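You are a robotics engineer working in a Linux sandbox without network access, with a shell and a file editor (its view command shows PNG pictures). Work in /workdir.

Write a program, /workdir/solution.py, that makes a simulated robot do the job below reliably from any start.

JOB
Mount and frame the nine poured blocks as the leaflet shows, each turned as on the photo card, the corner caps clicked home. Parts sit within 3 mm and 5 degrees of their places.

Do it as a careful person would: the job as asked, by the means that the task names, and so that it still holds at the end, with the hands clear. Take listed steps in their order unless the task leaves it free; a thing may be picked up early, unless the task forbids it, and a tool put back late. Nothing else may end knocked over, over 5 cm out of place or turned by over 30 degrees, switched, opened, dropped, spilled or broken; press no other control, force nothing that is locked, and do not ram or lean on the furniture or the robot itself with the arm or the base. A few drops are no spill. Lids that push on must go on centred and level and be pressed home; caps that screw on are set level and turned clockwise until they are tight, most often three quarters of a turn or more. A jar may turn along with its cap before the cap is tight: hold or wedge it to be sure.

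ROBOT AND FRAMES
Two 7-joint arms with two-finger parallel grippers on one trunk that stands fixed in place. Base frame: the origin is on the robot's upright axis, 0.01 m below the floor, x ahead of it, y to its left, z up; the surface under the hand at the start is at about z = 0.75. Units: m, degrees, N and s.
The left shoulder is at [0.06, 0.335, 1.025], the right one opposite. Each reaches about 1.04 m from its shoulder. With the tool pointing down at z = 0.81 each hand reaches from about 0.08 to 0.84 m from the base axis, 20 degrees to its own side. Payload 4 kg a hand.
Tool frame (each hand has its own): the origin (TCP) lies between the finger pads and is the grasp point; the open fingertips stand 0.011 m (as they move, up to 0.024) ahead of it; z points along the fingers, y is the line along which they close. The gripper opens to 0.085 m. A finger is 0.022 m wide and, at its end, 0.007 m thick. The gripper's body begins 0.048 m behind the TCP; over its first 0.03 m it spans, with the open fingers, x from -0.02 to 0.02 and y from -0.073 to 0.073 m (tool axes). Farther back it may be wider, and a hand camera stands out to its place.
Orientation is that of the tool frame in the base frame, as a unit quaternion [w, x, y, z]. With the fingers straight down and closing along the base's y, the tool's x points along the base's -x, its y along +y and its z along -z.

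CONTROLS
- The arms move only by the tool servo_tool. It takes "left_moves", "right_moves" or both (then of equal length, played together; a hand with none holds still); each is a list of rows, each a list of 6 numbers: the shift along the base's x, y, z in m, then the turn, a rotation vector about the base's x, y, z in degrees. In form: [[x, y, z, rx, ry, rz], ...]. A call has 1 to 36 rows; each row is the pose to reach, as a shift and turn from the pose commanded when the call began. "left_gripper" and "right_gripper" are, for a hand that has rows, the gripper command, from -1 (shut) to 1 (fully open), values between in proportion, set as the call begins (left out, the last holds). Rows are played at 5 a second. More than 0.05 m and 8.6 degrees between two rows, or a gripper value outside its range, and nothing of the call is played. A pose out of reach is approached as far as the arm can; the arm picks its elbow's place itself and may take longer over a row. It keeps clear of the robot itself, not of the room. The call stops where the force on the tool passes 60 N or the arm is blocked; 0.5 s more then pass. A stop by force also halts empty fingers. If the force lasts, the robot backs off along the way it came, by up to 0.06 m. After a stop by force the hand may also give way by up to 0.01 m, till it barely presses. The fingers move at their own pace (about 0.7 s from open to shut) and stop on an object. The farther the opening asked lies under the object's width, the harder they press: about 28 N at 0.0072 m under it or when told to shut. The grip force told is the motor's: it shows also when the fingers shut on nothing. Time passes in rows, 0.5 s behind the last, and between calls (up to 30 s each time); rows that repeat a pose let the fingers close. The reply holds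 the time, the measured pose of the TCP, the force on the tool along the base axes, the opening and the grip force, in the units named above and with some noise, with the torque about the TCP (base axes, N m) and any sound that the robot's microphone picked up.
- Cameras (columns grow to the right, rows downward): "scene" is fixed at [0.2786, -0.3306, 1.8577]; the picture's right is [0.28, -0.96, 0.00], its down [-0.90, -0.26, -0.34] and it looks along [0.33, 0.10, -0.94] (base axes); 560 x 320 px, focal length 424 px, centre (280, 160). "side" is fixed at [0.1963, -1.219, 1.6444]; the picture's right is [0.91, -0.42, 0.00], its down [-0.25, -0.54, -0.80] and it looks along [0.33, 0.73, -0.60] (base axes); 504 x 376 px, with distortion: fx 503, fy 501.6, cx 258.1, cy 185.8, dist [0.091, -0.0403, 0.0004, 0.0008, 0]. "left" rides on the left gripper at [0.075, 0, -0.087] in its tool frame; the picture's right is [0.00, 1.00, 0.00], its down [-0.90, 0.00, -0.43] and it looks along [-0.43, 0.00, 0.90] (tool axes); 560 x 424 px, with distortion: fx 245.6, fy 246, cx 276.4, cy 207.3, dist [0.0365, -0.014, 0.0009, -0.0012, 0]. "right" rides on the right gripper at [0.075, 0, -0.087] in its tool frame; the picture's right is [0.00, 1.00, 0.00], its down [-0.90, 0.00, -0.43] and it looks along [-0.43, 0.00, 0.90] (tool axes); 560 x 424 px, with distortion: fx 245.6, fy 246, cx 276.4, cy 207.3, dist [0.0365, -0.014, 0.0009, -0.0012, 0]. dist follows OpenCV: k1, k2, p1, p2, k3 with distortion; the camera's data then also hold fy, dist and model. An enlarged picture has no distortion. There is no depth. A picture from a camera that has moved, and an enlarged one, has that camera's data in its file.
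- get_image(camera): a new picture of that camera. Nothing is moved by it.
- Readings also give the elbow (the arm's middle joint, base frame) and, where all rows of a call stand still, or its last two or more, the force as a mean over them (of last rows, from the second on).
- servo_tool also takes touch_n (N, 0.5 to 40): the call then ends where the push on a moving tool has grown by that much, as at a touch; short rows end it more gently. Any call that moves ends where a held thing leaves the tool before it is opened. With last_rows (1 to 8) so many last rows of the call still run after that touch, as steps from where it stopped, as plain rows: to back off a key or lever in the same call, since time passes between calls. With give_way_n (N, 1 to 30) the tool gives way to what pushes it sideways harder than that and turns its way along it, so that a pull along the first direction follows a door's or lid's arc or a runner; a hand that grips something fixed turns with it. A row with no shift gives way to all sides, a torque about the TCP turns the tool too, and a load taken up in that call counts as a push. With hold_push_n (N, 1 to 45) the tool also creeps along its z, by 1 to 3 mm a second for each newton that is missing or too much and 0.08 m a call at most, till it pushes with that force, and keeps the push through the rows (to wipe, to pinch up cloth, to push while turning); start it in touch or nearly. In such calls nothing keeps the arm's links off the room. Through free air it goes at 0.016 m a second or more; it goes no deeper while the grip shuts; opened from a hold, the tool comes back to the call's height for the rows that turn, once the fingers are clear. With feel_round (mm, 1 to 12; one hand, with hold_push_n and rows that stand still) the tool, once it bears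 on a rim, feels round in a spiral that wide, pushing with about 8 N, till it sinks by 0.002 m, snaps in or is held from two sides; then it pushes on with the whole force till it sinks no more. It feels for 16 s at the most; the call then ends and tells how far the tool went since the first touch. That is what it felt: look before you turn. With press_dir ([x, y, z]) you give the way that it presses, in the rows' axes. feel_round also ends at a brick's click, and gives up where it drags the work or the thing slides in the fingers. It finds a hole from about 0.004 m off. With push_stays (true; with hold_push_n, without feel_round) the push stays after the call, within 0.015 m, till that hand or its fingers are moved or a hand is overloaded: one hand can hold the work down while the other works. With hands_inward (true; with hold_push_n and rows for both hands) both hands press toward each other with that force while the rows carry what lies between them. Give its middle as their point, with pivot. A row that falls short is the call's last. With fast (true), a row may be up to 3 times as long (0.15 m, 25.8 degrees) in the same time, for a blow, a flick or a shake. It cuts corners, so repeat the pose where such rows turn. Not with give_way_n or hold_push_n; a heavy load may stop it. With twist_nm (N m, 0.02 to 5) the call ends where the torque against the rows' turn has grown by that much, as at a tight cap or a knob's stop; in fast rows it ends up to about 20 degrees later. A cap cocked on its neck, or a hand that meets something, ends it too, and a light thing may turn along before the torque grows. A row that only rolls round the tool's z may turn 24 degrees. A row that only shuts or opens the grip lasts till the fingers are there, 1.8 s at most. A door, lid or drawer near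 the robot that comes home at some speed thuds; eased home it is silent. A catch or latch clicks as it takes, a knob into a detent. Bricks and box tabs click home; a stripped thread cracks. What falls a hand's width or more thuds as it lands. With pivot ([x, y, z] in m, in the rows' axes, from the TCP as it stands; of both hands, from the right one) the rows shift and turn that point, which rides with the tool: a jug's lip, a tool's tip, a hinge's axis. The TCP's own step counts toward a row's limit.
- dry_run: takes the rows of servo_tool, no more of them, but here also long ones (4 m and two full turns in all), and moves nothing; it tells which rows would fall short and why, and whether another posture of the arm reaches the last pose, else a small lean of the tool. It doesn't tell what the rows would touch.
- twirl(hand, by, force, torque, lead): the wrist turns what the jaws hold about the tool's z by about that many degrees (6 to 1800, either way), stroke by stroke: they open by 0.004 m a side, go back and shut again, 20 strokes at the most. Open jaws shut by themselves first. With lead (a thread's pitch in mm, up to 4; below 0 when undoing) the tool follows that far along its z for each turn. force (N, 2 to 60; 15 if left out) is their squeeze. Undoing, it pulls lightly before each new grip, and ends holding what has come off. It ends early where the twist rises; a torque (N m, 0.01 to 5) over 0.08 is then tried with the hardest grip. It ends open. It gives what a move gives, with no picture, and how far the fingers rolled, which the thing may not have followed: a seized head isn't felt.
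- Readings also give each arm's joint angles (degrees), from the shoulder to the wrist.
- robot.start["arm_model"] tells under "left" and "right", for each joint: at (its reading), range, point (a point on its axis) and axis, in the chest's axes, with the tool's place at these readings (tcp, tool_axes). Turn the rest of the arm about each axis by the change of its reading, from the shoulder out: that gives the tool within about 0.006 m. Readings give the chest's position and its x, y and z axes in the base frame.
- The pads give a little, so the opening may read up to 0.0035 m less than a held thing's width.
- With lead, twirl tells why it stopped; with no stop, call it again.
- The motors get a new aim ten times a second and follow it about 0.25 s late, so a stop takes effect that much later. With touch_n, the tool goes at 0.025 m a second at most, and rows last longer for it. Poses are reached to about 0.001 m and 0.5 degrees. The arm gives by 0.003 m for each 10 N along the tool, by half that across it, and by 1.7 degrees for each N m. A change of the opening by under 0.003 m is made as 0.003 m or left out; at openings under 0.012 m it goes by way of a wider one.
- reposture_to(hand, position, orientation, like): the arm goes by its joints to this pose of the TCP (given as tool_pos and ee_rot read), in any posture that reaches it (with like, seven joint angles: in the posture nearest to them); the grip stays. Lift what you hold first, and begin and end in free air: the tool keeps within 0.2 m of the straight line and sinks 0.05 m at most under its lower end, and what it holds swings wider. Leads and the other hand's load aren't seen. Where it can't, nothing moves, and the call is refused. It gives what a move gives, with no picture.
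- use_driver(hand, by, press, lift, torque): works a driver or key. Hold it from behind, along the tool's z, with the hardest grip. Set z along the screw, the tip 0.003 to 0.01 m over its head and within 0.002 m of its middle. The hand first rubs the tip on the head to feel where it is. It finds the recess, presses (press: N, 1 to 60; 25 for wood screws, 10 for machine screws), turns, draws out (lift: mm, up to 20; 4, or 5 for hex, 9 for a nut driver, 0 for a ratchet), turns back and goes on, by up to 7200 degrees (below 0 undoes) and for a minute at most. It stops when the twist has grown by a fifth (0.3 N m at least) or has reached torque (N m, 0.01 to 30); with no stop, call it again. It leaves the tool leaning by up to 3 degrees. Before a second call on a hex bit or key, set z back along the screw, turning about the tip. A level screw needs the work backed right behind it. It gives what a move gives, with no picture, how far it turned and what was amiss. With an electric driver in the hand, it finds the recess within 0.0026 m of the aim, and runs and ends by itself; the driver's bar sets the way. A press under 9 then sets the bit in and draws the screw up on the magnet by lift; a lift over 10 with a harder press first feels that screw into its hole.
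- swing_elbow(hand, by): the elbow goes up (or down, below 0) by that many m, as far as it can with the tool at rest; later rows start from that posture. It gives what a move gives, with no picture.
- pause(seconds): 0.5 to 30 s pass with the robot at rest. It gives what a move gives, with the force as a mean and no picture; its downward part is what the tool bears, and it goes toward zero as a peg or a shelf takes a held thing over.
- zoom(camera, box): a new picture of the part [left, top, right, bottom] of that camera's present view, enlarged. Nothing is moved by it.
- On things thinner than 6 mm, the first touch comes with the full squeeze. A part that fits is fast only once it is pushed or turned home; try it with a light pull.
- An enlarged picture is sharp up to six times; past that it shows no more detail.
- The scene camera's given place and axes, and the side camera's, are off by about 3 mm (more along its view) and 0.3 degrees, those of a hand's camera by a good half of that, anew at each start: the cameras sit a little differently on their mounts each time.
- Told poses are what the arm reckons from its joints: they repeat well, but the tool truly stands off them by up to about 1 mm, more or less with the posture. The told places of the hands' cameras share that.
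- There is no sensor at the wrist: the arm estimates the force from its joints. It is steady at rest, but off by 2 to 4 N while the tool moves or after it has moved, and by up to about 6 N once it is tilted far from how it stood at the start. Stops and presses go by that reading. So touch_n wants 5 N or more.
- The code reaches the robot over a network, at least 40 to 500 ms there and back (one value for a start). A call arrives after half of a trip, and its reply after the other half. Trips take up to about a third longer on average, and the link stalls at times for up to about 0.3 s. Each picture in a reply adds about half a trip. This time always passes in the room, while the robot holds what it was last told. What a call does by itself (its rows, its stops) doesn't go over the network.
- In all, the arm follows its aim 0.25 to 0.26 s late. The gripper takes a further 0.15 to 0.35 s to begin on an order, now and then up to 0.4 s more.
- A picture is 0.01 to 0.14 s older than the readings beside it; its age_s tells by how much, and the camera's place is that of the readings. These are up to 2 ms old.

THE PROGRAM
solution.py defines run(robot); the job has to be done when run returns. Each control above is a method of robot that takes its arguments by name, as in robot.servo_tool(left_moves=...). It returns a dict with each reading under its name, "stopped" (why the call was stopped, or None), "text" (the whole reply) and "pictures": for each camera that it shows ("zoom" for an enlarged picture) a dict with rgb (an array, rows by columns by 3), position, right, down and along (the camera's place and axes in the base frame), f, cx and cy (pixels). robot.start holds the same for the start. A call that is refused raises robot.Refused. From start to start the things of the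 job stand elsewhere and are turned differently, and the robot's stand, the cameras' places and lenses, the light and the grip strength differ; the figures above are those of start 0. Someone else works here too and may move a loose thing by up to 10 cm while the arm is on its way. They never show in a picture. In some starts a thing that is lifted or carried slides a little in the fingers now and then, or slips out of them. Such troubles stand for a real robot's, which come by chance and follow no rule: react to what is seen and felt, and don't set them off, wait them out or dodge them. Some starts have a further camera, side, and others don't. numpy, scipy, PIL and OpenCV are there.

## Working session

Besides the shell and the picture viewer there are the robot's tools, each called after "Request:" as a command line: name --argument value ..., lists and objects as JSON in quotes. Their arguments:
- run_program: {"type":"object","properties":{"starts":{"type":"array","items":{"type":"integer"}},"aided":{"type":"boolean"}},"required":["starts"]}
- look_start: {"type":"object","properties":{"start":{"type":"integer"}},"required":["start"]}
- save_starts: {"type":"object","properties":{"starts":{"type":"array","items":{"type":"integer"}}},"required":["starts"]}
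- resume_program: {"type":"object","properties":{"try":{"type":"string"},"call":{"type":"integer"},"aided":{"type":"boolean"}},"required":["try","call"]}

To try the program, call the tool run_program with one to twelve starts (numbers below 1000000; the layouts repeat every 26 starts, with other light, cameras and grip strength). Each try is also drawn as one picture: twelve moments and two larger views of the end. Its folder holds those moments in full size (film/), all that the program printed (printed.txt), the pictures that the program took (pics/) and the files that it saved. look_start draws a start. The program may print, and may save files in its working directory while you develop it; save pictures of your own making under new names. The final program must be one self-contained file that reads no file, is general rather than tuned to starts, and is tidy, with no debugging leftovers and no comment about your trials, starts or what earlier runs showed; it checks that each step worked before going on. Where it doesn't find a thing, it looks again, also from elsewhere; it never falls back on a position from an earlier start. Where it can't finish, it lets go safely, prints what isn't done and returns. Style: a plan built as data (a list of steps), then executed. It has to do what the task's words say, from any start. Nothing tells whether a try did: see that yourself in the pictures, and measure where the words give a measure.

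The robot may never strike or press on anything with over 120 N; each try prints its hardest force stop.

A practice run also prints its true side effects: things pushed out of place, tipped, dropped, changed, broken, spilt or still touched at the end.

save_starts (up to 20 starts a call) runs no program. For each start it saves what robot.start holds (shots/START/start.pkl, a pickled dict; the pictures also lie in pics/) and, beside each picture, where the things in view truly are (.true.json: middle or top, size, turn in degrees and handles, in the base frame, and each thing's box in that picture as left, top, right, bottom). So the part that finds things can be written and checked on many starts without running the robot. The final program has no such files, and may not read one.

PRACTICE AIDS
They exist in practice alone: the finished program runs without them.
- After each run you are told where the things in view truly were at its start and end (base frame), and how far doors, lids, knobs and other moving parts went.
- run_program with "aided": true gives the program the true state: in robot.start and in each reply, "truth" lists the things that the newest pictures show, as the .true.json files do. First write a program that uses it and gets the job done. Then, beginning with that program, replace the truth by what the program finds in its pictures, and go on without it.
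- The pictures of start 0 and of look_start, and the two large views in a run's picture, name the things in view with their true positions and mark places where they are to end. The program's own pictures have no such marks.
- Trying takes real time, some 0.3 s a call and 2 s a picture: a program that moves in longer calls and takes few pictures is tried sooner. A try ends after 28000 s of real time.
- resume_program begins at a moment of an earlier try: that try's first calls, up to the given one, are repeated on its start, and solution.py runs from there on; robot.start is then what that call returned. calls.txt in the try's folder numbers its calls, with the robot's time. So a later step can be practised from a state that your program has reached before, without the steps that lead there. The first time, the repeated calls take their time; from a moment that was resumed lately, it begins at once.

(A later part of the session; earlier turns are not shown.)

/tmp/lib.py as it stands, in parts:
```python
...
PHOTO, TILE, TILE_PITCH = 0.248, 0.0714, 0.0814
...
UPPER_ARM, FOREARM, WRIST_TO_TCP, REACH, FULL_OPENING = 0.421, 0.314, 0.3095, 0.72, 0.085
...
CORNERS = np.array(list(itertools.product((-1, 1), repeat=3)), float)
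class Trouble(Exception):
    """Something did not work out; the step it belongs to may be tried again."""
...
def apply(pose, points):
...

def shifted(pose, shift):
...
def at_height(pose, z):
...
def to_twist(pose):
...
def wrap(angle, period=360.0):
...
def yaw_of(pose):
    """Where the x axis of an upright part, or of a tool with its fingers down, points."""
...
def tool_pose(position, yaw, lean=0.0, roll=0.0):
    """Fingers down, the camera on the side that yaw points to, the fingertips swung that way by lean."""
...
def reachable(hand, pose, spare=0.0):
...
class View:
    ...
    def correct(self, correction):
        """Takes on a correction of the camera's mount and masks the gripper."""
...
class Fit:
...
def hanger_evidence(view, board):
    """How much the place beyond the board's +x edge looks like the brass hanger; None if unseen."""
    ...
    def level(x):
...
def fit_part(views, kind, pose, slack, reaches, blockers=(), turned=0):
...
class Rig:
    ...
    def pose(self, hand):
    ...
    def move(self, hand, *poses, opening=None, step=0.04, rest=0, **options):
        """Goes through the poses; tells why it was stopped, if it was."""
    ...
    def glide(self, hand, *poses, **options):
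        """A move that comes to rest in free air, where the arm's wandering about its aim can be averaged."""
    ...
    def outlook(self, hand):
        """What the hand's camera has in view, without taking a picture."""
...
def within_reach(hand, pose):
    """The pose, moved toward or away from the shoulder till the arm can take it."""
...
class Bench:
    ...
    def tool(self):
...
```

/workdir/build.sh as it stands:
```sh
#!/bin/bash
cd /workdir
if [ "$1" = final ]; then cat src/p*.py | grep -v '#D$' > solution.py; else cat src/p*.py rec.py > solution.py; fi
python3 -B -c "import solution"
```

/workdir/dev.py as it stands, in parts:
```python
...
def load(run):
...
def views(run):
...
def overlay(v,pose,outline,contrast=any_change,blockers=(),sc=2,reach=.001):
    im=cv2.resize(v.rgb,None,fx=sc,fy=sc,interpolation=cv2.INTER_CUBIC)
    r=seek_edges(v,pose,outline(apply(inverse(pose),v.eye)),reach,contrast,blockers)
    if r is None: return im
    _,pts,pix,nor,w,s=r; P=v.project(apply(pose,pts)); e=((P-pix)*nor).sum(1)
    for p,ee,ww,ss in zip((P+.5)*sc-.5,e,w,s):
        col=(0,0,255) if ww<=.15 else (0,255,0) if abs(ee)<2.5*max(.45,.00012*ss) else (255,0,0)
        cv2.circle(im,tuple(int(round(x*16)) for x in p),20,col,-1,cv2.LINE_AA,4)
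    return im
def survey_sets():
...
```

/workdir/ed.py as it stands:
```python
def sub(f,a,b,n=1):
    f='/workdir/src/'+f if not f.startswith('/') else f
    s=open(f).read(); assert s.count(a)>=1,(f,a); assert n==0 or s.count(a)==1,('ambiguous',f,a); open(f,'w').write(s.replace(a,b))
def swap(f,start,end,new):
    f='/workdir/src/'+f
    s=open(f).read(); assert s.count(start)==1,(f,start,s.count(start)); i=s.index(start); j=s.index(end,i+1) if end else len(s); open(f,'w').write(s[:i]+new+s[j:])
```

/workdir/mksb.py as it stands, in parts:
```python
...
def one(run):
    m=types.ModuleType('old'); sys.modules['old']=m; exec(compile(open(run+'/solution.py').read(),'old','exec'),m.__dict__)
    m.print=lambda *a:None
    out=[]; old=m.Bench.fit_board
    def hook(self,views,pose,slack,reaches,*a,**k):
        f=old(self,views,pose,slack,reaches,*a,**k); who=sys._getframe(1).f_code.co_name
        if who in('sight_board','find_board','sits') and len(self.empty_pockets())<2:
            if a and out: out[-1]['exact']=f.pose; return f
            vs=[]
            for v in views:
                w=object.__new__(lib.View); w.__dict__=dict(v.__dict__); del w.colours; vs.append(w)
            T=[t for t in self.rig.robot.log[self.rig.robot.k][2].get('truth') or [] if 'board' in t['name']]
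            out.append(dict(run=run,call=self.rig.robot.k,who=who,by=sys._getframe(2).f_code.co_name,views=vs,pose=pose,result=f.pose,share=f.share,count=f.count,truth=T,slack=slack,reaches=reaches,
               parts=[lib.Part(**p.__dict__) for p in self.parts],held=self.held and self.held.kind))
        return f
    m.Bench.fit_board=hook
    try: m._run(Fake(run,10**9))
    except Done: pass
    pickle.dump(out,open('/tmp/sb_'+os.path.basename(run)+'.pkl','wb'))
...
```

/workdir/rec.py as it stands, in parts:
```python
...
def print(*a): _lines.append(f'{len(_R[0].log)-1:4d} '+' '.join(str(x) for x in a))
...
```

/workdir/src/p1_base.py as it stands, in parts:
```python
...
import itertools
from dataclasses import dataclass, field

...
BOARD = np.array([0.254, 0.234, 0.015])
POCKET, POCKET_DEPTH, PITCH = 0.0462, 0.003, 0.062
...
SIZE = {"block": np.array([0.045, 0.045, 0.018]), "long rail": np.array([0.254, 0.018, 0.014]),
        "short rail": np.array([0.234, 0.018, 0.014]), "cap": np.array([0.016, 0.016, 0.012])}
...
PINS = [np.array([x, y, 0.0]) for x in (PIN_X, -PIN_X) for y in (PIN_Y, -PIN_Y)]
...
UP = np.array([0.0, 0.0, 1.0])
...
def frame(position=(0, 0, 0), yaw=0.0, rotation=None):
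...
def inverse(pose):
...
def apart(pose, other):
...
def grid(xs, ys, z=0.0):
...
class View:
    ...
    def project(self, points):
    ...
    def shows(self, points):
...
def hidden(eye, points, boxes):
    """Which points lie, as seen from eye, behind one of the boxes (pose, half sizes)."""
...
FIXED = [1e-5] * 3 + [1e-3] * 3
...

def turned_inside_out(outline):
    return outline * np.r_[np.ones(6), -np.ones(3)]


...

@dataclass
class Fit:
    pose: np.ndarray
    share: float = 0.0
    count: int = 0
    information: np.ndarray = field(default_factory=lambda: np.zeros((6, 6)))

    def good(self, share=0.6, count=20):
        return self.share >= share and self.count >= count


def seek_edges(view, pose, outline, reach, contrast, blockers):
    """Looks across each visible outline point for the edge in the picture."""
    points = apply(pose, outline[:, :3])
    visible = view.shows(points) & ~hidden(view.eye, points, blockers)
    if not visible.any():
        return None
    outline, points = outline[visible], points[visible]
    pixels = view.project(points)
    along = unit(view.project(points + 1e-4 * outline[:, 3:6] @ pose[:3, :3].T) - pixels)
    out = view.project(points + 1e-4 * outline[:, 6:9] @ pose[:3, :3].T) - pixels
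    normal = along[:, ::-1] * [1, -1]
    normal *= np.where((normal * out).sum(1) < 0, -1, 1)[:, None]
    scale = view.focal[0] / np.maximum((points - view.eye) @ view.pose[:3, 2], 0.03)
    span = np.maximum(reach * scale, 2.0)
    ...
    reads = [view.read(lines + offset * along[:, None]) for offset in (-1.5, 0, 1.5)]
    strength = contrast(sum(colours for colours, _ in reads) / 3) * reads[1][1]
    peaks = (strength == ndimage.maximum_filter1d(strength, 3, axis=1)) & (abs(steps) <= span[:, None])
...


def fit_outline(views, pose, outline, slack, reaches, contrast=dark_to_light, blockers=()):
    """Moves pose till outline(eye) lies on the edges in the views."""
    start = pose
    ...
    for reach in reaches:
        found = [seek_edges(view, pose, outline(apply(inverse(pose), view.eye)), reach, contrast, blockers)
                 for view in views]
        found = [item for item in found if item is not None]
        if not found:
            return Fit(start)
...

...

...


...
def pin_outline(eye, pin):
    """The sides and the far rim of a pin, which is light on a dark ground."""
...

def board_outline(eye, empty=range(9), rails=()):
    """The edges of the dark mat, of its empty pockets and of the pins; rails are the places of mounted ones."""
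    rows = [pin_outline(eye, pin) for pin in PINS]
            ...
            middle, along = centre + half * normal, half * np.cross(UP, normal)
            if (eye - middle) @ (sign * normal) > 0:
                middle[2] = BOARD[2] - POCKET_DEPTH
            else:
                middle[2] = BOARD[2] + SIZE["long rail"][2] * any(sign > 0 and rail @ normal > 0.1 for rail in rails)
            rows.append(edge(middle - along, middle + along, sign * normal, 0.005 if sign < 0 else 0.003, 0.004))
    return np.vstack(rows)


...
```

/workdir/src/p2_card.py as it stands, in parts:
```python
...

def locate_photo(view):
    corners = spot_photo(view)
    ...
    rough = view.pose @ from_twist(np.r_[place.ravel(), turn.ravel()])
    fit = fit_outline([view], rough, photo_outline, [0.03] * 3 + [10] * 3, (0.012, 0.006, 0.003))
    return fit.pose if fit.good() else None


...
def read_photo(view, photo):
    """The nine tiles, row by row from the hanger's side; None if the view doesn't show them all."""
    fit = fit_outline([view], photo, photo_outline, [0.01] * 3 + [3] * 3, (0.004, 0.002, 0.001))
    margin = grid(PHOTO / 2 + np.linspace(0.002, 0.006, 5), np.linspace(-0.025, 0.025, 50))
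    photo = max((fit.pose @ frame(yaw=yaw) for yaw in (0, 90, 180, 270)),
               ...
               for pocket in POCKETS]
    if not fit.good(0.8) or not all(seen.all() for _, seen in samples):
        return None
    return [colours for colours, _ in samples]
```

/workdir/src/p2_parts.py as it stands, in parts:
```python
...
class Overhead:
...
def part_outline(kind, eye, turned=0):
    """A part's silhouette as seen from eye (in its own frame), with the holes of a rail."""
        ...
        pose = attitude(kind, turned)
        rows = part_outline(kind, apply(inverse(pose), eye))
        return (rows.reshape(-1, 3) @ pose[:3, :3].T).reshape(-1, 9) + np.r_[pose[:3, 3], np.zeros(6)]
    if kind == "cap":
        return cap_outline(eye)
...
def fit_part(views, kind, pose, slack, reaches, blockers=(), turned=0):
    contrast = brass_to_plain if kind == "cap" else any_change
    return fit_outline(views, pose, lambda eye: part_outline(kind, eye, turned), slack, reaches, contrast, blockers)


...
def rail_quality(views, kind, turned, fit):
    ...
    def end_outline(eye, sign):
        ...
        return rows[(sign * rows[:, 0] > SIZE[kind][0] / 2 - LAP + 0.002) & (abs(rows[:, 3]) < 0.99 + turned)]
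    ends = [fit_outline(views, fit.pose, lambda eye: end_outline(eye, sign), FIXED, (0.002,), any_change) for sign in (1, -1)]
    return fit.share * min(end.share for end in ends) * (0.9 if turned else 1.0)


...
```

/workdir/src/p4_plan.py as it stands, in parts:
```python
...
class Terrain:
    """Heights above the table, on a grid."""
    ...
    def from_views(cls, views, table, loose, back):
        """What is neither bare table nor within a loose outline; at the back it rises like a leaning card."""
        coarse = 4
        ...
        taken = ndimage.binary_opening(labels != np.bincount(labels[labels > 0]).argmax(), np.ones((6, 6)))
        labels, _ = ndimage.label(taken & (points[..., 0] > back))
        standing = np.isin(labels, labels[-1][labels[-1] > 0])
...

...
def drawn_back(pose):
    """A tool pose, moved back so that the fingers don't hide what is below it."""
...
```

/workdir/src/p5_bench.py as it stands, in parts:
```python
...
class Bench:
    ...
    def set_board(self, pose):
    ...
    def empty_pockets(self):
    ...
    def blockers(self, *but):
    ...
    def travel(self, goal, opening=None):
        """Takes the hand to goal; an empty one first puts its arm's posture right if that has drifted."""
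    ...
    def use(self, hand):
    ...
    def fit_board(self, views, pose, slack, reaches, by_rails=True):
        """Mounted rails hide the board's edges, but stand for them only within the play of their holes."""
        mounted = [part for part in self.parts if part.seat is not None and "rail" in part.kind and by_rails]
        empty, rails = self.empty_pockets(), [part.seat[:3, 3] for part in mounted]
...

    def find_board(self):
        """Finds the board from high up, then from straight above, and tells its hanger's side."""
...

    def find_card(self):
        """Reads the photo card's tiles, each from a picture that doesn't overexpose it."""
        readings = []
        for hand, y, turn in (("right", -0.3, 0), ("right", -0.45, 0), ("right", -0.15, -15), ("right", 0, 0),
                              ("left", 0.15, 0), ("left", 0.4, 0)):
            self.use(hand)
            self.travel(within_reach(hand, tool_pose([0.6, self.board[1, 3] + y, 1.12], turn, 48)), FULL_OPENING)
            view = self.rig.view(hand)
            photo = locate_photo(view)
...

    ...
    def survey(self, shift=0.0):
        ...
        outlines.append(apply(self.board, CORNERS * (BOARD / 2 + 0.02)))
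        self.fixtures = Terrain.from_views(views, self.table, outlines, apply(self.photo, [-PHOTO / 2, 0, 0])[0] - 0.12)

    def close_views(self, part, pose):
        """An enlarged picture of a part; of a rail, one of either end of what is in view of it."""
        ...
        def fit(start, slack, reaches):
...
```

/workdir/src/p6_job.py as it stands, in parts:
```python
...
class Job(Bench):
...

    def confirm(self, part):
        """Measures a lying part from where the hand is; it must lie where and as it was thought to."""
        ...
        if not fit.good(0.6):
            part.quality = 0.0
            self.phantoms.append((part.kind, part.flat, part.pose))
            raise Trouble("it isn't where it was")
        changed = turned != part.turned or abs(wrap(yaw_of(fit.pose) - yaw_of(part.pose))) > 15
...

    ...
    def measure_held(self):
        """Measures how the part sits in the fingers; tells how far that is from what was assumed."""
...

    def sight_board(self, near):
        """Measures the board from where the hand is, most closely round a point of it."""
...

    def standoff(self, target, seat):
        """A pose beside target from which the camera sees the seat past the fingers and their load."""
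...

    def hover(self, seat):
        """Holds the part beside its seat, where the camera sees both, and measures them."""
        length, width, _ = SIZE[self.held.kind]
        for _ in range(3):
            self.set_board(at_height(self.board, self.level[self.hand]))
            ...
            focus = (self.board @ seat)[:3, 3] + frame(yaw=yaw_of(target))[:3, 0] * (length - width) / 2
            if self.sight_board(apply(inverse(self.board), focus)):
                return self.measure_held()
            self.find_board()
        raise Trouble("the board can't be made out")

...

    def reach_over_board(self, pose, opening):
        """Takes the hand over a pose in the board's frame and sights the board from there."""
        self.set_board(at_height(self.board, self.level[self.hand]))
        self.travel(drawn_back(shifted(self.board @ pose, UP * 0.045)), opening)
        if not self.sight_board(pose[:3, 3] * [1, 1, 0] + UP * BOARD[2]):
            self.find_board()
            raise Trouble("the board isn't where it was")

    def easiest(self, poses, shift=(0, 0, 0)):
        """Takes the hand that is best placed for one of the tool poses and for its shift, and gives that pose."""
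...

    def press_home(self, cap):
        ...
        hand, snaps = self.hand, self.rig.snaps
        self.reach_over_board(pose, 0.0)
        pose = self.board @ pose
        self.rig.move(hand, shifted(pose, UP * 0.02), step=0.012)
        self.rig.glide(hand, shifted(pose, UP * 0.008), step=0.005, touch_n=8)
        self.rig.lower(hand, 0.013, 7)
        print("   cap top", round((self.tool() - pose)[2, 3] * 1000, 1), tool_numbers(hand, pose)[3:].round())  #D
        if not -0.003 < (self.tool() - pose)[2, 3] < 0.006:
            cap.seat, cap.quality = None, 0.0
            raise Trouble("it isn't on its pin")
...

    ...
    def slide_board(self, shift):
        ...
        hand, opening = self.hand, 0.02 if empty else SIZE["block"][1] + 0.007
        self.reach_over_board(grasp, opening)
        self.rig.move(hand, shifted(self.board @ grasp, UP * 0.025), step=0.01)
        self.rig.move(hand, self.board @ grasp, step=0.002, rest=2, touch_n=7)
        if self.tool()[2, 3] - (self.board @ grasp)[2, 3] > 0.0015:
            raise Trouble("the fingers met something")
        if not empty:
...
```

```bash
kill -- -$(cat /tmp/bash_jobs.1000/f7c9431d2e3d/pid); cd /workdir; sed -i 's/except Done: pass/except (Done,KeyboardInterrupt): pass/' mksb.py replay.py mkms.py; python3 - <<'E'
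from dev import *
for run,j,V in survey_sets():
    c=apply(j.photo,CORNERS*[PHOTO/2,PHOTO/2,0]); print(run[5:],j.board[:2,3],j.photo[:3,3],c[:,0].max().round(3),c[:,2].max().round(3),j.rig.lens['right']['f'],j.rig.lens['right']['cy'])
for f in sorted(glob.glob('/tmp/sb_*')):
    D=pickle.load(open(f,'rb'))
    print(f[8:-4],' '.join(f"{d['by'][0]}{d['share']*100:.0f}" for d in D if sum('rail' in p.kind and p.seat is not None for p in d['parts'])>0)[:110])
E
```

```text
015_start36 [ 0.659 -0.119] [ 0.969 -0.488  0.848] 1.037 0.955 245.6 207.3
015_start37 [0.706 0.093] [ 0.998 -0.197  0.864] 1.082 0.972 245.6 207.3
015_start39 [ 0.711 -0.051] [ 0.968 -0.43   0.855] 1.034 0.962 245.6 207.3
016_start0 [ 0.531 -0.178] [ 0.905 -0.532  0.866] 0.97 0.974 245.6 207.3
016_start14 [ 0.582 -0.03 ] [ 0.932 -0.427  0.863] 1.002 0.97 245.6 207.3
017_start28 [ 0.667 -0.015] [ 0.954 -0.38   0.849] 1.023 0.956 245.6 207.3
017_start30 [ 0.628 -0.035] [ 0.866 -0.428  0.848] 0.952 0.956 245.6 207.3
017_start31 [0.57  0.013] [ 0.873 -0.41   0.853] 0.945 0.96 245.6 207.3
017_start47 [0.681 0.003] [ 1.004 -0.337  0.847] 1.072 0.954 245.6 207.3
017_start62 [ 0.658 -0.119] [ 0.963 -0.486  0.848] 1.032 0.956 245.6 207.3
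017_start63 [0.655 0.08 ] [ 0.998 -0.194  0.855] 1.082 0.963 245.6 207.3
018_start26 [ 0.53  -0.178] [ 0.905 -0.529  0.857] 0.97 0.965 245.6 207.3
018_start33 [ 0.639 -0.135] [ 0.923 -0.489  0.854] 0.992 0.962 245.6 207.3
018_start41 [ 0.645 -0.091] [ 0.888 -0.501  0.861] 0.961 0.968 245.6 207.3
022_start105 [ 0.539 -0.131] [ 0.856 -0.499  0.854] 0.924 0.962 245.6 207.3
022_start107 [ 0.62  -0.132] [ 0.872 -0.562  0.853] 0.949 0.96 245.6 207.3
022_start110 [0.592 0.033] [ 0.906 -0.364  0.86 ] 0.969 0.968 245.6 207.3
022_start112 [ 0.651 -0.098] [ 0.852 -0.502  0.863] 0.937 0.97 245.6 207.3
022_start116 [0.64  0.011] [ 0.869 -0.356  0.864] 0.935 0.971 245.6 207.3
022_start120 [0.688 0.113] [ 1.077 -0.216  0.827] 1.156 0.942 245.6 207.3
016_start0 
016_start14 
017_start28 h77 h91 h93 h100 r77 h97 r72 h88 r97 h98 r97
017_start30 h78 h89 h91 h90
017_start31 h97 h94
017_start47 h86 h83 h96 h99 r85 h96 r50 h96 r98 h84 r99
017_start62 h83 h87 h90 h99 r84 h98 r57 h89 r98 h95 r66
017_start63 h76 h88 h97 h99 r90 h64 r94 h83 r99 h98 r79
022_start105 h87 h95 m100 h94 h95 m79 h99 r99 h89 r91 h100 r100 h98 r99
022_start107 h79 h85 m100 h95 m88 h97 r83 h96 r93 h96 r100
022_start110 h80 h96 m100 h95 m100 h96 r99 h67 r39 r51 r97 r52 r87 r36 r52 r97 r54 r88 r36 r51 r98 r53 r88 r30 r52 r98 r56 
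022_start112 h96 h84 m100 h94 m100 h54 r87 h98 r66 h89 r96 h75 r94
022_start116 h91 h86 m100 h94 m92 h98 r76 h100 r45 h99 r99 h98 r98
```

```bash
cd /workdir && grep -n "fit_outline\|seek_edges" src/*.py && python3 - <<'E'
from ed import *
sub('p1_base.py','''@dataclass
class Fit:''','''@dataclass
class Shape:
    outline: Callable           # gives the outline as seen from an eye
    contrast: Callable          # rates colour profiles across it
    blockers: Sequence = ()     # boxes that may hide it


@dataclass
class Fit:''')
sub('p1_base.py','from dataclasses import','from collections.abc import Callable, Sequence\nfrom dataclasses import')
sub('p1_base.py','''def seek_edges(view, pose, outline, reach, contrast, blockers):
    """Looks across each visible outline point for the edge in the picture."""
    points = apply(pose, outline[:, :3])
    visible = view.shows(points) & ~hidden(view.eye, points, blockers)''','''def seek_edges(view, pose, shape, reach):
    """Looks across each visible outline point for the edge in the picture."""
    outline = shape.outline(apply(inverse(pose), view.eye))
    points = apply(pose, outline[:, :3])
    visible = view.shows(points) & ~hidden(view.eye, points, shape.blockers)''')
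sub('p1_base.py','strength = contrast(','strength = shape.contrast(')
sub('p1_base.py','''def fit_outline(views, pose, outline, slack, reaches, contrast=dark_to_light, blockers=()):
    """Moves pose till outline(eye) lies on the edges in the views."""''','''def fit_shapes(views, pose, shapes, slack, reaches):
    """Moves pose till the shapes' outlines lie on the edges in the views."""''')
sub('p1_base.py','''        found = [seek_edges(view, pose, outline(apply(inverse(pose), view.eye)), reach, contrast, blockers)
                 for view in views]
''','''        found = [seek_edges(view, pose, shape, reach) for view in views for shape in shapes]
''')
sub('p1_base.py','''def turned_inside_out(outline):''','''def placed(pose, outline):
    return (outline.reshape(-1, 3) @ pose[:3, :3].T).reshape(-1, 9) + np.r_[pose[:3, 3], np.zeros(6)]


def turned_inside_out(outline):''')
sub('p1_base.py','''def board_outline(eye, empty=range(9), rails=()):
    """The edges of the dark mat, of its empty pockets and of the pins; rails are the places of mounted ones."""''','''def board_outline(eye, empty):
    """The edges of the dark mat, of its empty pockets and of the pins."""''')
sub('p1_base.py','''            if (eye - middle) @ (sign * normal) > 0:
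                middle[2] = BOARD[2] - POCKET_DEPTH
            else:
                middle[2] = BOARD[2] + SIZE["long rail"][2] * any(sign > 0 and rail @ normal > 0.1 for rail in rails)
''','''            middle[2] = BOARD[2] - POCKET_DEPTH * ((eye - middle) @ (sign * normal) > 0)
''')
sub('p2_card.py','fit_outline([view], rough, photo_outline,','fit_shapes([view], rough, [Shape(photo_outline, dark_to_light)],')
sub('p2_card.py','fit_outline([view], photo, photo_outline,','fit_shapes([view], photo, [Shape(photo_outline, dark_to_light)],')
sub('p2_card.py','''    if not fit.good(0.8) or not all(seen.all() for _, seen in samples):
        return None
    return [colours for colours, _ in samples]''','''    return [colours for colours, _ in samples]''')
sub('p2_card.py','''    margin = grid(PHOTO''','''    if not fit.good(0.8) or not view.shows(photo_corners(fit.pose, 0.007)).all():
        return None
    margin = grid(PHOTO''')
sub('p2_card.py','''def locate_photo(view):''','''def photo_corners(photo, margin):
    return apply(photo, CORNERS[::2] * [1, 1, 0] * (PHOTO / 2 + margin))


def locate_photo(view):''')
sub('p2_parts.py','''        rows = part_outline(kind, apply(inverse(pose), eye))
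        return (rows.reshape(-1, 3) @ pose[:3, :3].T).reshape(-1, 9) + np.r_[pose[:3, 3], np.zeros(6)]
''','''        return placed(pose, part_outline(kind, apply(inverse(pose), eye)))
''')
sub('p2_parts.py','''    contrast = brass_to_plain if kind == "cap" else any_change
    return fit_outline(views, pose, lambda eye: part_outline(kind, eye, turned), slack, reaches, contrast, blockers)
''','''    shape = Shape(lambda eye: part_outline(kind, eye, turned), brass_to_plain if kind == "cap" else any_change, blockers)
    return fit_shapes(views, pose, [shape], slack, reaches)
''')
sub('p2_parts.py','''    ends = [fit_outline(views, fit.pose, lambda eye: end_outline(eye, sign), FIXED, (0.002,), any_change) for sign in (1, -1)]
''','''    ends = [fit_shapes(views, fit.pose, [Shape(lambda eye: end_outline(eye, sign), any_change)], FIXED, (0.002,))
            for sign in (1, -1)]
''')
swap('p5_bench.py','        mounted = [part for part in self.parts if part.seat is not None and "rail" in part.kind and by_rails]','    def find_board(self)','''        def shape_of(rail):
            return Shape(lambda eye: placed(rail.seat, part_outline(rail.kind, apply(inverse(rail.seat), eye))),
                         any_change, self.blockers(rail))

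        shapes = [Shape(lambda eye: board_outline(eye, self.empty_pockets()), dark_to_light, self.blockers())]
        shapes += [shape_of(part) for part in self.parts if by_rails and part.seat is not None and "rail" in part.kind]
        return fit_shapes(views, pose, shapes, slack, reaches)

''')
E
cat > t16.py <<'E'
from dev import *
rng=np.random.default_rng(0); F=[]; Tr=[]
for f in sorted(glob.glob('/tmp/sb_*')):
    D=[d for d in pickle.load(open(f,'rb')) if any('rail' in p.kind and p.seat is not None for p in d['parts']) and d['who']=='sight_board'][:12]; s=[]
    for d in D:
        for v in d['views']: v.colours=v.rgb.astype(np.float32)
        j=object.__new__(Job); j.parts=d['parts']; j.held=None; j.set_board(d['pose'])
        a=j.fit_board(d['views'],j.board,d['slack'],d['reaches']); j.set_board(a.pose)
        e=j.fit_board(d['views'], j.board, [0.0006, 0.0006, 0.0003, 0.02, 0.02, 0.2], (0.001, 0.0006), False)
        v=d['views'][1]; pin=min(PINS,key=lambda p:np.linalg.norm(v.project(apply(e.pose,p+UP*.03))-np.array(v.rgb.shape[1::-1])/2))
        pf=fit_shapes([v],e.pose,[Shape(lambda eye:pin_outline(eye,pin),dark_to_light,j.blockers())],FIXED,(0.0006,))
        s.append(f"{d['by'][0]}{d['share']*100:.0f}>{a.share*100:.0f},{np.linalg.norm(apply(e.pose,pin)-apply(d.get('exact',d['pose']),pin))*1e4:.0f}"+(f",p{pf.share*100:.0f}" if d['by'][0]=='h' else ''))
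        for k in range(2):
            j.set_board(d['pose']@frame(apply(frame(yaw=rng.uniform(0,360)),[rng.uniform(.012,.06),0,0]),rng.uniform(-1,1)))
            a=j.fit_board(d['views'],j.board,d['slack'],d['reaches'])
            if apart(a.pose,d['pose'])>.003: F.append(a.share)
    print(f[8:-4],' '.join(s))
print(np.percentile(F,[50,80,90,95,99,100]))
E
time python3 t16.py
```

```text
src/p1_base.py:312:def seek_edges(view, pose, outline, reach, contrast, blockers):
src/p1_base.py:339:def fit_outline(views, pose, outline, slack, reaches, contrast=dark_to_light, blockers=()):
src/p1_base.py:345:        found = [seek_edges(view, pose, outline(apply(inverse(pose), view.eye)), reach, contrast, blockers)
src/p2_card.py:39:    fit = fit_outline([view], rough, photo_outline, [0.03] * 3 + [10] * 3, (0.012, 0.006, 0.003))
src/p2_card.py:50:    fit = fit_outline([view], photo, photo_outline, [0.01] * 3 + [3] * 3, (0.004, 0.002, 0.001))
src/p2_parts.py:236:    return fit_outline(views, pose, lambda eye: part_outline(kind, eye, turned), slack, reaches, contrast, blockers)
src/p2_parts.py:254:    ends = [fit_outline(views, fit.pose, lambda eye: end_outline(eye, sign), FIXED, (0.002,), any_change) for sign in (1, -1)]
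src/p5_bench.py:141:        return fit_outline(views, pose, lambda eye: board_outline(eye, empty, rails), slack, reaches, blockers=blockers)
016_start0 
016_start14 
017_start28 h77>77,0,p83 h91>86,3,p96 h93>91,4,p100 h100>62,4,p100 r77>89,21 h97>78,1,p100 r72>83,24 h88>85,4,p100 r97>56,30 h98>73,9,p94 r97>72,26
017_start30 h78>78,0,p100 h89>90,2,p100 h91>86,1,p100 h90>84,1,p100
017_start31 h97>97,0,p97 h94>85,2,p100
017_start47 h86>86,0,p100 h83>92,5,p100 h96>71,1,p100 h99>85,3,p100 r85>98,5 h96>82,4,p100 r50>86,20 h96>85,1,p100 r98>64,33 h84>75,1,p100 r99>69,29
017_start62 h83>83,0,p97 h87>94,7,p73 h90>78,4,p100 h99>73,4,p100 r84>86,14 h98>83,3,p100 r57>84,6 h89>67,4,p100 r98>67,3 h95>70,7,p100 r66>74,15
017_start63 h76>76,0,p100 h88>82,0,p100 h97>90,1,p100 h99>82,0,p100 r90>86,17 h64>82,7,p100 r94>93,1 h83>86,5,p100 r99>60,32 h98>80,3,p94 r79>63,34
022_start105 h87>88,0,p100 h95>70,1,p100 h94>82,1,p100 h95>78,0,p100 h99>75,7,p100 r99>80,20 h89>75,6,p88 r91>93,11 h100>86,11,p100 r100>73,7 h98>69,3,p94 r99>85,7
022_start107 h79>81,1,p100 h85>89,5,p86 h95>86,2,p100 h97>68,11,p100 r83>87,20 h96>86,3,p100 r93>94,8 h96>79,3,p100 r100>71,2
022_start110 h80>80,1,p100 h96>89,2,p100 h95>84,0,p100 h96>88,1,p100 r99>94,11 h67>71,9,p100 r39>83,5 r36>81,16 r36>76,17 r30>85,16 r32>83,12 r31>88,12
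022_start112 h96>97,1,p90 h84>93,4,p95 h94>87,1,p100 h54>75,0,p100 r87>91,3 h98>77,2,p94 r66>88,20 h89>84,2,p100 r96>77,4 h75>91,14,p100 r94>78,36
022_start116 h91>91,0,p100 h86>90,5,p83 h94>83,3,p100 h98>69,7,p100 r76>88,22 h100>76,0,p100 r45>92,8 h99>90,6,p100 r99>75,31 h98>86,1,p94 r98>69,26
[0.315 0.438 0.551 0.593 0.849 1.   ]
real	0m45.090s
user	0m44.937s
sys	0m0.216s
```

```bash
cd /workdir && cat > t17.py <<'E'
from dev import *
R=[]
for f in sorted(glob.glob('/tmp/sb_*')):
    D=[d for d in pickle.load(open(f,'rb')) if any('rail' in p.kind and p.seat is not None for p in d['parts']) and d['who']=='sight_board' and 'exact' in d]; s=[]
    for d in D:
        for v in d['views']: v.colours=v.rgb.astype(np.float32)
        j=object.__new__(Job); j.parts=d['parts']; j.held=None; 
        v=d['views'][1]; pin=min(PINS,key=lambda p:np.linalg.norm(v.project(apply(d['exact'],p+UP*.03))-np.array(v.rgb.shape[1::-1])/2))
        row=[apply(d['exact'],pin)-apply(d['pose'],pin)]
        for z in (.0005,.00005):
            j.set_board(d['pose']); a=j.fit_board(d['views'],j.board,[.004,.004,z,.02,.02,2],d['reaches']); j.set_board(a.pose)
            e=j.fit_board(d['views'], j.board, [0.0006, 0.0006, 0.0003, 0.02, 0.02, 0.2], (0.001, 0.0006), False)
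            row.append(apply(e.pose,pin)-apply(d['pose'],pin))
        if d['by'][0]=='r':
            j.set_board(d['pose']); cap=min((p for p in j.parts if p.kind=='cap'),key=lambda p:np.linalg.norm(p.pose[:2,3]-apply(d['pose'],pin)[:2]))
            c=fit_part([v],'cap',shifted(cap.pose,UP*.0015),[.003,.003,.0001,.1,.1,.1],(.004,.002,.001))
            row.append(c.pose[:3,3]-cap.pose[:3,3]); s.append(round(c.share,2))
        R.append((d['by'][0],np.array(row)*1000))
    print(s,end='')
for w in 'hr':
    A=np.array([r for k,r in R if k==w]); print('\n',w,len(A),'rms',np.sqrt((A**2).mean(0)).round(2).tolist(),'max',abs(A).max(0).round(1).tolist())
E
python3 t17.py | sed 's/np.float64//g'
```

```text
[][][(1.0), (1.0), (0.98), (0.96)][][][(0.98), (1.0), (0.98), (0.98)][(1.0), (0.82), (0.96), (0.93)][(0.8), (0.98), (1.0), (0.95)][(0.88), (0.96), (0.95), (0.95)][(0.96), (0.96), (1.0)][(0.98)][(0.93), (0.79), (0.96), (0.96)][(0.98), (0.86), (0.96), (1.0)]
 h 67 rms [[1.04, 0.86, 0.4], [1.05, 0.86, 0.54], [1.04, 0.86, 0.07]] max [[3.9, 5.0, 1.2], [3.9, 4.9, 1.5], [3.9, 5.0, 0.2]]

 r 32 rms [[1.04, 0.43, 0.39], [1.44, 0.41, 0.68], [0.94, 0.37, 0.04], [0.31, 0.28, 1.51]] max [[2.4, 1.5, 0.8], [3.5, 0.9, 1.2], [2.8, 0.7, 0.1], [0.7, 0.6, 1.5]]
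```

```bash
cd /workdir && python3 - <<'E'
from dev import *
for run,j,V in survey_sets():
    o=j.rig.outlook('right'); o.opening=.085; o.correct(np.eye(4)); s=''
    for x,z,lean in ((.6,1.12,48),(.64,1.16,54),(.66,1.2,58),(.62,1.24,60)):
        p=within_reach('right',tool_pose([x,j.board[1,3]-.3,z],0,lean)); c=apply(o.tool@inverse(p),photo_corners(j.photo,.007))
        px=o.project(c); s+=f" | x{p[0,3]:.2f} {int(reachable('right',p))} {int(o.shows(c).all())} top{px[:,1].min():.0f} h{np.ptp(px[:,1]):.0f}"
    print(run[5:],s)
E
```

```text
015_start36  | x0.60 1 1 top22 h144 | x0.64 1 1 top89 h121 | x0.66 1 1 top129 h109 | x0.62 1 1 top139 h99
015_start37  | x0.60 1 0 top-6 h164 | x0.64 1 1 top66 h137 | x0.66 1 1 top108 h123 | x0.62 1 1 top121 h111
015_start39  | x0.60 1 1 top19 h145 | x0.65 1 1 top89 h121 | x0.66 1 1 top128 h109 | x0.62 1 1 top138 h99
016_start0  | x0.60 1 1 top37 h148 | x0.64 1 1 top105 h125 | x0.66 1 1 top146 h113 | x0.62 1 1 top154 h103
016_start14  | x0.60 1 1 top26 h151 | x0.65 1 1 top98 h128 | x0.66 1 0 top135 h115 | x0.62 1 0 top145 h105
017_start28  | x0.60 1 1 top26 h145 | x0.65 1 1 top95 h123 | x0.66 1 1 top133 h111 | x0.62 1 1 top143 h101
017_start30  | x0.60 1 1 top55 h159 | x0.65 1 0 top123 h140 | x0.66 1 0 top158 h129 | x0.62 1 0 top165 h118
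017_start31  | x0.60 1 1 top57 h147 | x0.64 1 0 top121 h127 | x0.66 1 0 top160 h117 | x0.62 1 0 top167 h107
017_start47  | x0.60 1 1 top10 h143 | x0.64 1 1 top78 h120 | x0.66 1 1 top119 h107 | x0.62 1 1 top130 h97
017_start62  | x0.60 1 1 top24 h145 | x0.64 1 1 top90 h122 | x0.66 1 1 top131 h110 | x0.62 1 1 top141 h100
017_start63  | x0.60 1 1 top0 h159 | x0.64 1 1 top70 h133 | x0.66 1 1 top112 h120 | x0.62 1 1 top124 h109
018_start26  | x0.60 1 1 top43 h144 | x0.64 1 1 top109 h123 | x0.66 1 1 top149 h111 | x0.62 1 1 top157 h102
018_start33  | x0.60 1 1 top36 h146 | x0.64 1 1 top102 h124 | x0.66 1 1 top142 h112 | x0.62 1 1 top151 h102
018_start41  | x0.60 1 1 top45 h152 | x0.64 1 0 top111 h130 | x0.66 1 0 top151 h119 | x0.62 1 0 top158 h109
022_start105  | x0.60 1 1 top66 h144 | x0.64 1 0 top129 h125 | x0.66 1 0 top168 h115 | x0.62 1 1 top173 h105
022_start107  | x0.60 1 1 top55 h152 | x0.64 1 0 top119 h132 | x0.66 1 0 top158 h122 | x0.62 1 0 top165 h112
022_start110  | x0.60 1 1 top41 h144 | x0.64 1 1 top108 h121 | x0.66 1 0 top148 h110 | x0.62 1 0 top156 h100
022_start112  | x0.60 1 1 top54 h164 | x0.64 1 0 top120 h143 | x0.66 1 0 top160 h133 | x0.62 1 0 top166 h121
022_start116  | x0.60 1 1 top55 h146 | x0.64 1 0 top120 h125 | x0.66 1 0 top160 h114 | x0.62 1 1 top166 h105
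022_start120  | x0.60 1 0 top-11 h151 | x0.64 1 1 top58 h126 | x0.66 1 1 top100 h112 | x0.62 1 1 top113 h102
```

```bash
cd /workdir && python3 - <<'E'
from ed import *
sub('p5_bench.py','''        for hand, y, turn in (("right", -0.3, 0), ("right", -0.45, 0), ("right", -0.15, -15), ("right", 0, 0),
                              ("left", 0.15, 0), ("left", 0.4, 0)):
            self.use(hand)
            self.travel(within_reach(hand, tool_pose([0.6, self.board[1, 3] + y, 1.12], turn, 48)), FULL_OPENING)
''','''        places = [("right", -0.3), ("right", -0.45), ("right", -0.1), ("left", 0.15), ("left", 0.4)]
        for (hand, y), (x, z, lean) in itertools.product(places, [(0.6, 1.12, 48), (0.64, 1.16, 54)]):
            self.use(hand)
            self.travel(within_reach(hand, tool_pose([x, self.board[1, 3] + y, z], 0, lean)), FULL_OPENING)
''')
sub('p4_plan.py','''"""What is neither bare table nor within a loose outline; at the back it rises like a leaning card."""''',
 '''"""What is neither bare table nor in a loose outline; beyond the pose back it rises like a leaning card."""''')
sub('p4_plan.py','taken & (points[..., 0] > back)','taken & (apply(inverse(back), points)[..., 0] > 0)')
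sub('p5_bench.py','''        self.fixtures = Terrain.from_views(views, self.table, outlines, apply(self.photo, [-PHOTO / 2, 0, 0])[0] - 0.12)''',
'''        back = frame(self.photo[:3, 3], wrap(yaw_of(self.board), 90)) @ frame([-0.2, 0, 0])
        self.fixtures = Terrain.from_views(views, self.table, outlines, back)''')
sub('p5_bench.py','''    def find_card(self):''','''    def board_has_moved(self):
        before = self.board
        self.find_board()
        moved = np.linalg.norm(apply(before, PINS) - apply(at_height(self.board, before[2, 3]), PINS), axis=1).max() > 0.004
        if not moved:
            self.set_board(before)
        return moved

    def find_card(self):''')
swap('p6_job.py','    def sight_board(self, near):','    def standoff(','''    def sight_board(self, near, strict=True):
        """Measures the board from where the hand is, most closely round a point of it; tells whether it is there."""
        before = self.board
        views = [self.rig.view(self.hand), self.rig.view(self.hand, apply(before, near + CORNERS * [0.03, 0.03, 0.01]))]
        fit = self.fit_board(views, before, [0.004, 0.004, 0.0002, 0.02, 0.02, 2], (0.005, 0.003, 0.0015, 0.0008))
        self.set_board(fit.pose)
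        exact = self.fit_board(views, self.board, [0.0006, 0.0006, 0.0003, 0.02, 0.02, 0.2], (0.001, 0.0006), False)
        pins = [Shape(lambda eye, pin=pin: pin_outline(eye, pin), dark_to_light, self.blockers())
                for pin in PINS if strict and np.linalg.norm((pin - near)[:2]) < 0.015]
        there = fit.good(0.45, 30) and (not pins or fit_shapes(views[1:], exact.pose, pins, FIXED, (0.0008,)).good(0.5, 4))
        print("   board", there, round(fit.share, 2), fit.count, (to_twist(inverse(before) @ exact.pose) * 1000).round(1))  #D
        self.set_board(exact.pose if there else before)
        return there or not strict

''')
sub('p6_job.py','''        length, width, _ = SIZE[self.held.kind]
        for _ in range(3):''','''        (length, width, _), strict = SIZE[self.held.kind], True
        for _ in range(4):''')
sub('p6_job.py','''            if self.sight_board(apply(inverse(self.board), focus)):
                return self.measure_held()
            self.find_board()''','''            if self.sight_board(apply(inverse(self.board), focus), strict):
                return self.measure_held()
            strict = self.board_has_moved()''')
swap('p6_job.py','    def reach_over_board(','    def easiest(','''    def reach_over_board(self, pose, opening):
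        """Takes the hand to where it looks down on a pose in the board's frame."""
        self.set_board(at_height(self.board, self.level[self.hand]))
        self.travel(drawn_back(shifted(self.board @ pose, UP * 0.045)), opening)

''')
sub('p6_job.py','''        self.reach_over_board(pose, 0.0)
        pose = self.board @ pose
''','''        self.reach_over_board(pose, 0.0)
        fit = fit_part(self.close_views(cap, cap.pose), "cap", shifted(cap.pose, UP * 0.0015),
                       [0.003, 0.003, *FIXED[2:]], (0.004, 0.002, 0.001))
        print("   cap", round(fit.share, 2), ((fit.pose - cap.pose)[:2, 3] * 1000).round(1))  #D
        if not fit.good() and self.board_has_moved():
            raise Trouble("the board isn't where it was")
        pose = shifted(self.board @ pose, (fit.pose - cap.pose)[:3, 3] * [1, 1, 0] * fit.good())
''')
sub('p6_job.py','''        self.rig.move(hand, shifted(pose, UP * 0.02), step=0.012)
        self.rig.glide(hand, shifted(pose, UP * 0.008)''','''        self.travel(shifted(pose, UP * 0.02))
        self.rig.glide(hand, shifted(pose, UP * 0.008)''')
sub('p6_job.py','''        self.reach_over_board(grasp, opening)
        self.rig.move(hand, shifted(self.board @ grasp, UP * 0.025), step=0.01)
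''','''        self.reach_over_board(grasp, opening)
        if not self.sight_board(grasp[:3, 3] * [1, 1, 0] + UP * BOARD[2]) and self.board_has_moved():
            raise Trouble("the board isn't where it was")
        self.travel(shifted(self.board @ grasp, UP * 0.025), opening)
''')
sub('p6_job.py','''            part.quality = 0.0
            self.phantoms.append((part.kind, part.flat, part.pose))
            raise Trouble("it isn't where it was")''','''            self.doubt(part, "it isn't where it was")''')
sub('p6_job.py','''            part.quality = 0.0
            raise Trouble("the fingers met something")''','''            self.doubt(part, "the fingers met something")''')
sub('p6_job.py','''            part.quality = 0.0
            raise Trouble("the fingers didn't close on it")''','''            self.doubt(part, "the fingers didn't close on it")''')
sub('p6_job.py','''    def confirm(self, part):''','''    def doubt(self, part, reason):
        part.quality = 0.0
        self.phantoms.append((part.kind, part.flat, part.pose))
        raise Trouble(reason)

    def confirm(self, part):''')
E
sed -i 's/r=seek_edges(v,pose,outline(apply(inverse(pose),v.eye)),reach,contrast,blockers)/r=seek_edges(v,pose,Shape(outline,contrast,blockers),reach)/' dev.py
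cat > t18.py <<'E'
from dev import *
for f in sorted(glob.glob('/tmp/sb_*')):
    D=[d for d in pickle.load(open(f,'rb')) if d['who']=='find_board'][:8]
    for d in D:
        for v in d['views']: v.colours=v.rgb.astype(np.float32)
        j=object.__new__(Job); j.parts=d['parts']; j.held=None; j.set_board(d['pose'])
        a=j.fit_board(d['views'],j.board,d['slack'],d['reaches']); T=d['truth'][0]
        print(f[8:-4],round(d['share'],2),d['count'],round(a.share,2),a.count,apply(a.pose,[.0115,0,.018])-T['centre'],round(wrap(yaw_of(a.pose)-T['yaw']-90),1),round(hanger_evidence(v,a.pose) or 0,2))
E
./build.sh; python3 t18.py
```

```text
022_start110 0.51 176 0.52 275 [-0.006 -0.014 -0.01 ] -90.1 0
022_start110 0.97 313 0.95 653 [ 0.    -0.002  0.002] -0.0 0.36
022_start110 0.52 174 0.51 281 [-0.008  0.01  -0.01 ] 89.9 0.02
022_start110 0.87 286 0.87 585 [-0.023 -0.003  0.002] 180.0 0.02
022_start110 0.52 181 0.44 233 [-0.006 -0.013 -0.01 ] -90.1 0
022_start110 0.97 314 0.95 652 [ 0.    -0.002  0.002] -0.0 0.35
022_start110 0.54 181 0.43 234 [-0.008  0.01  -0.01 ] 89.9 0.02
022_start110 0.88 286 0.88 584 [-0.023 -0.003  0.002] -180.0 0.02
```

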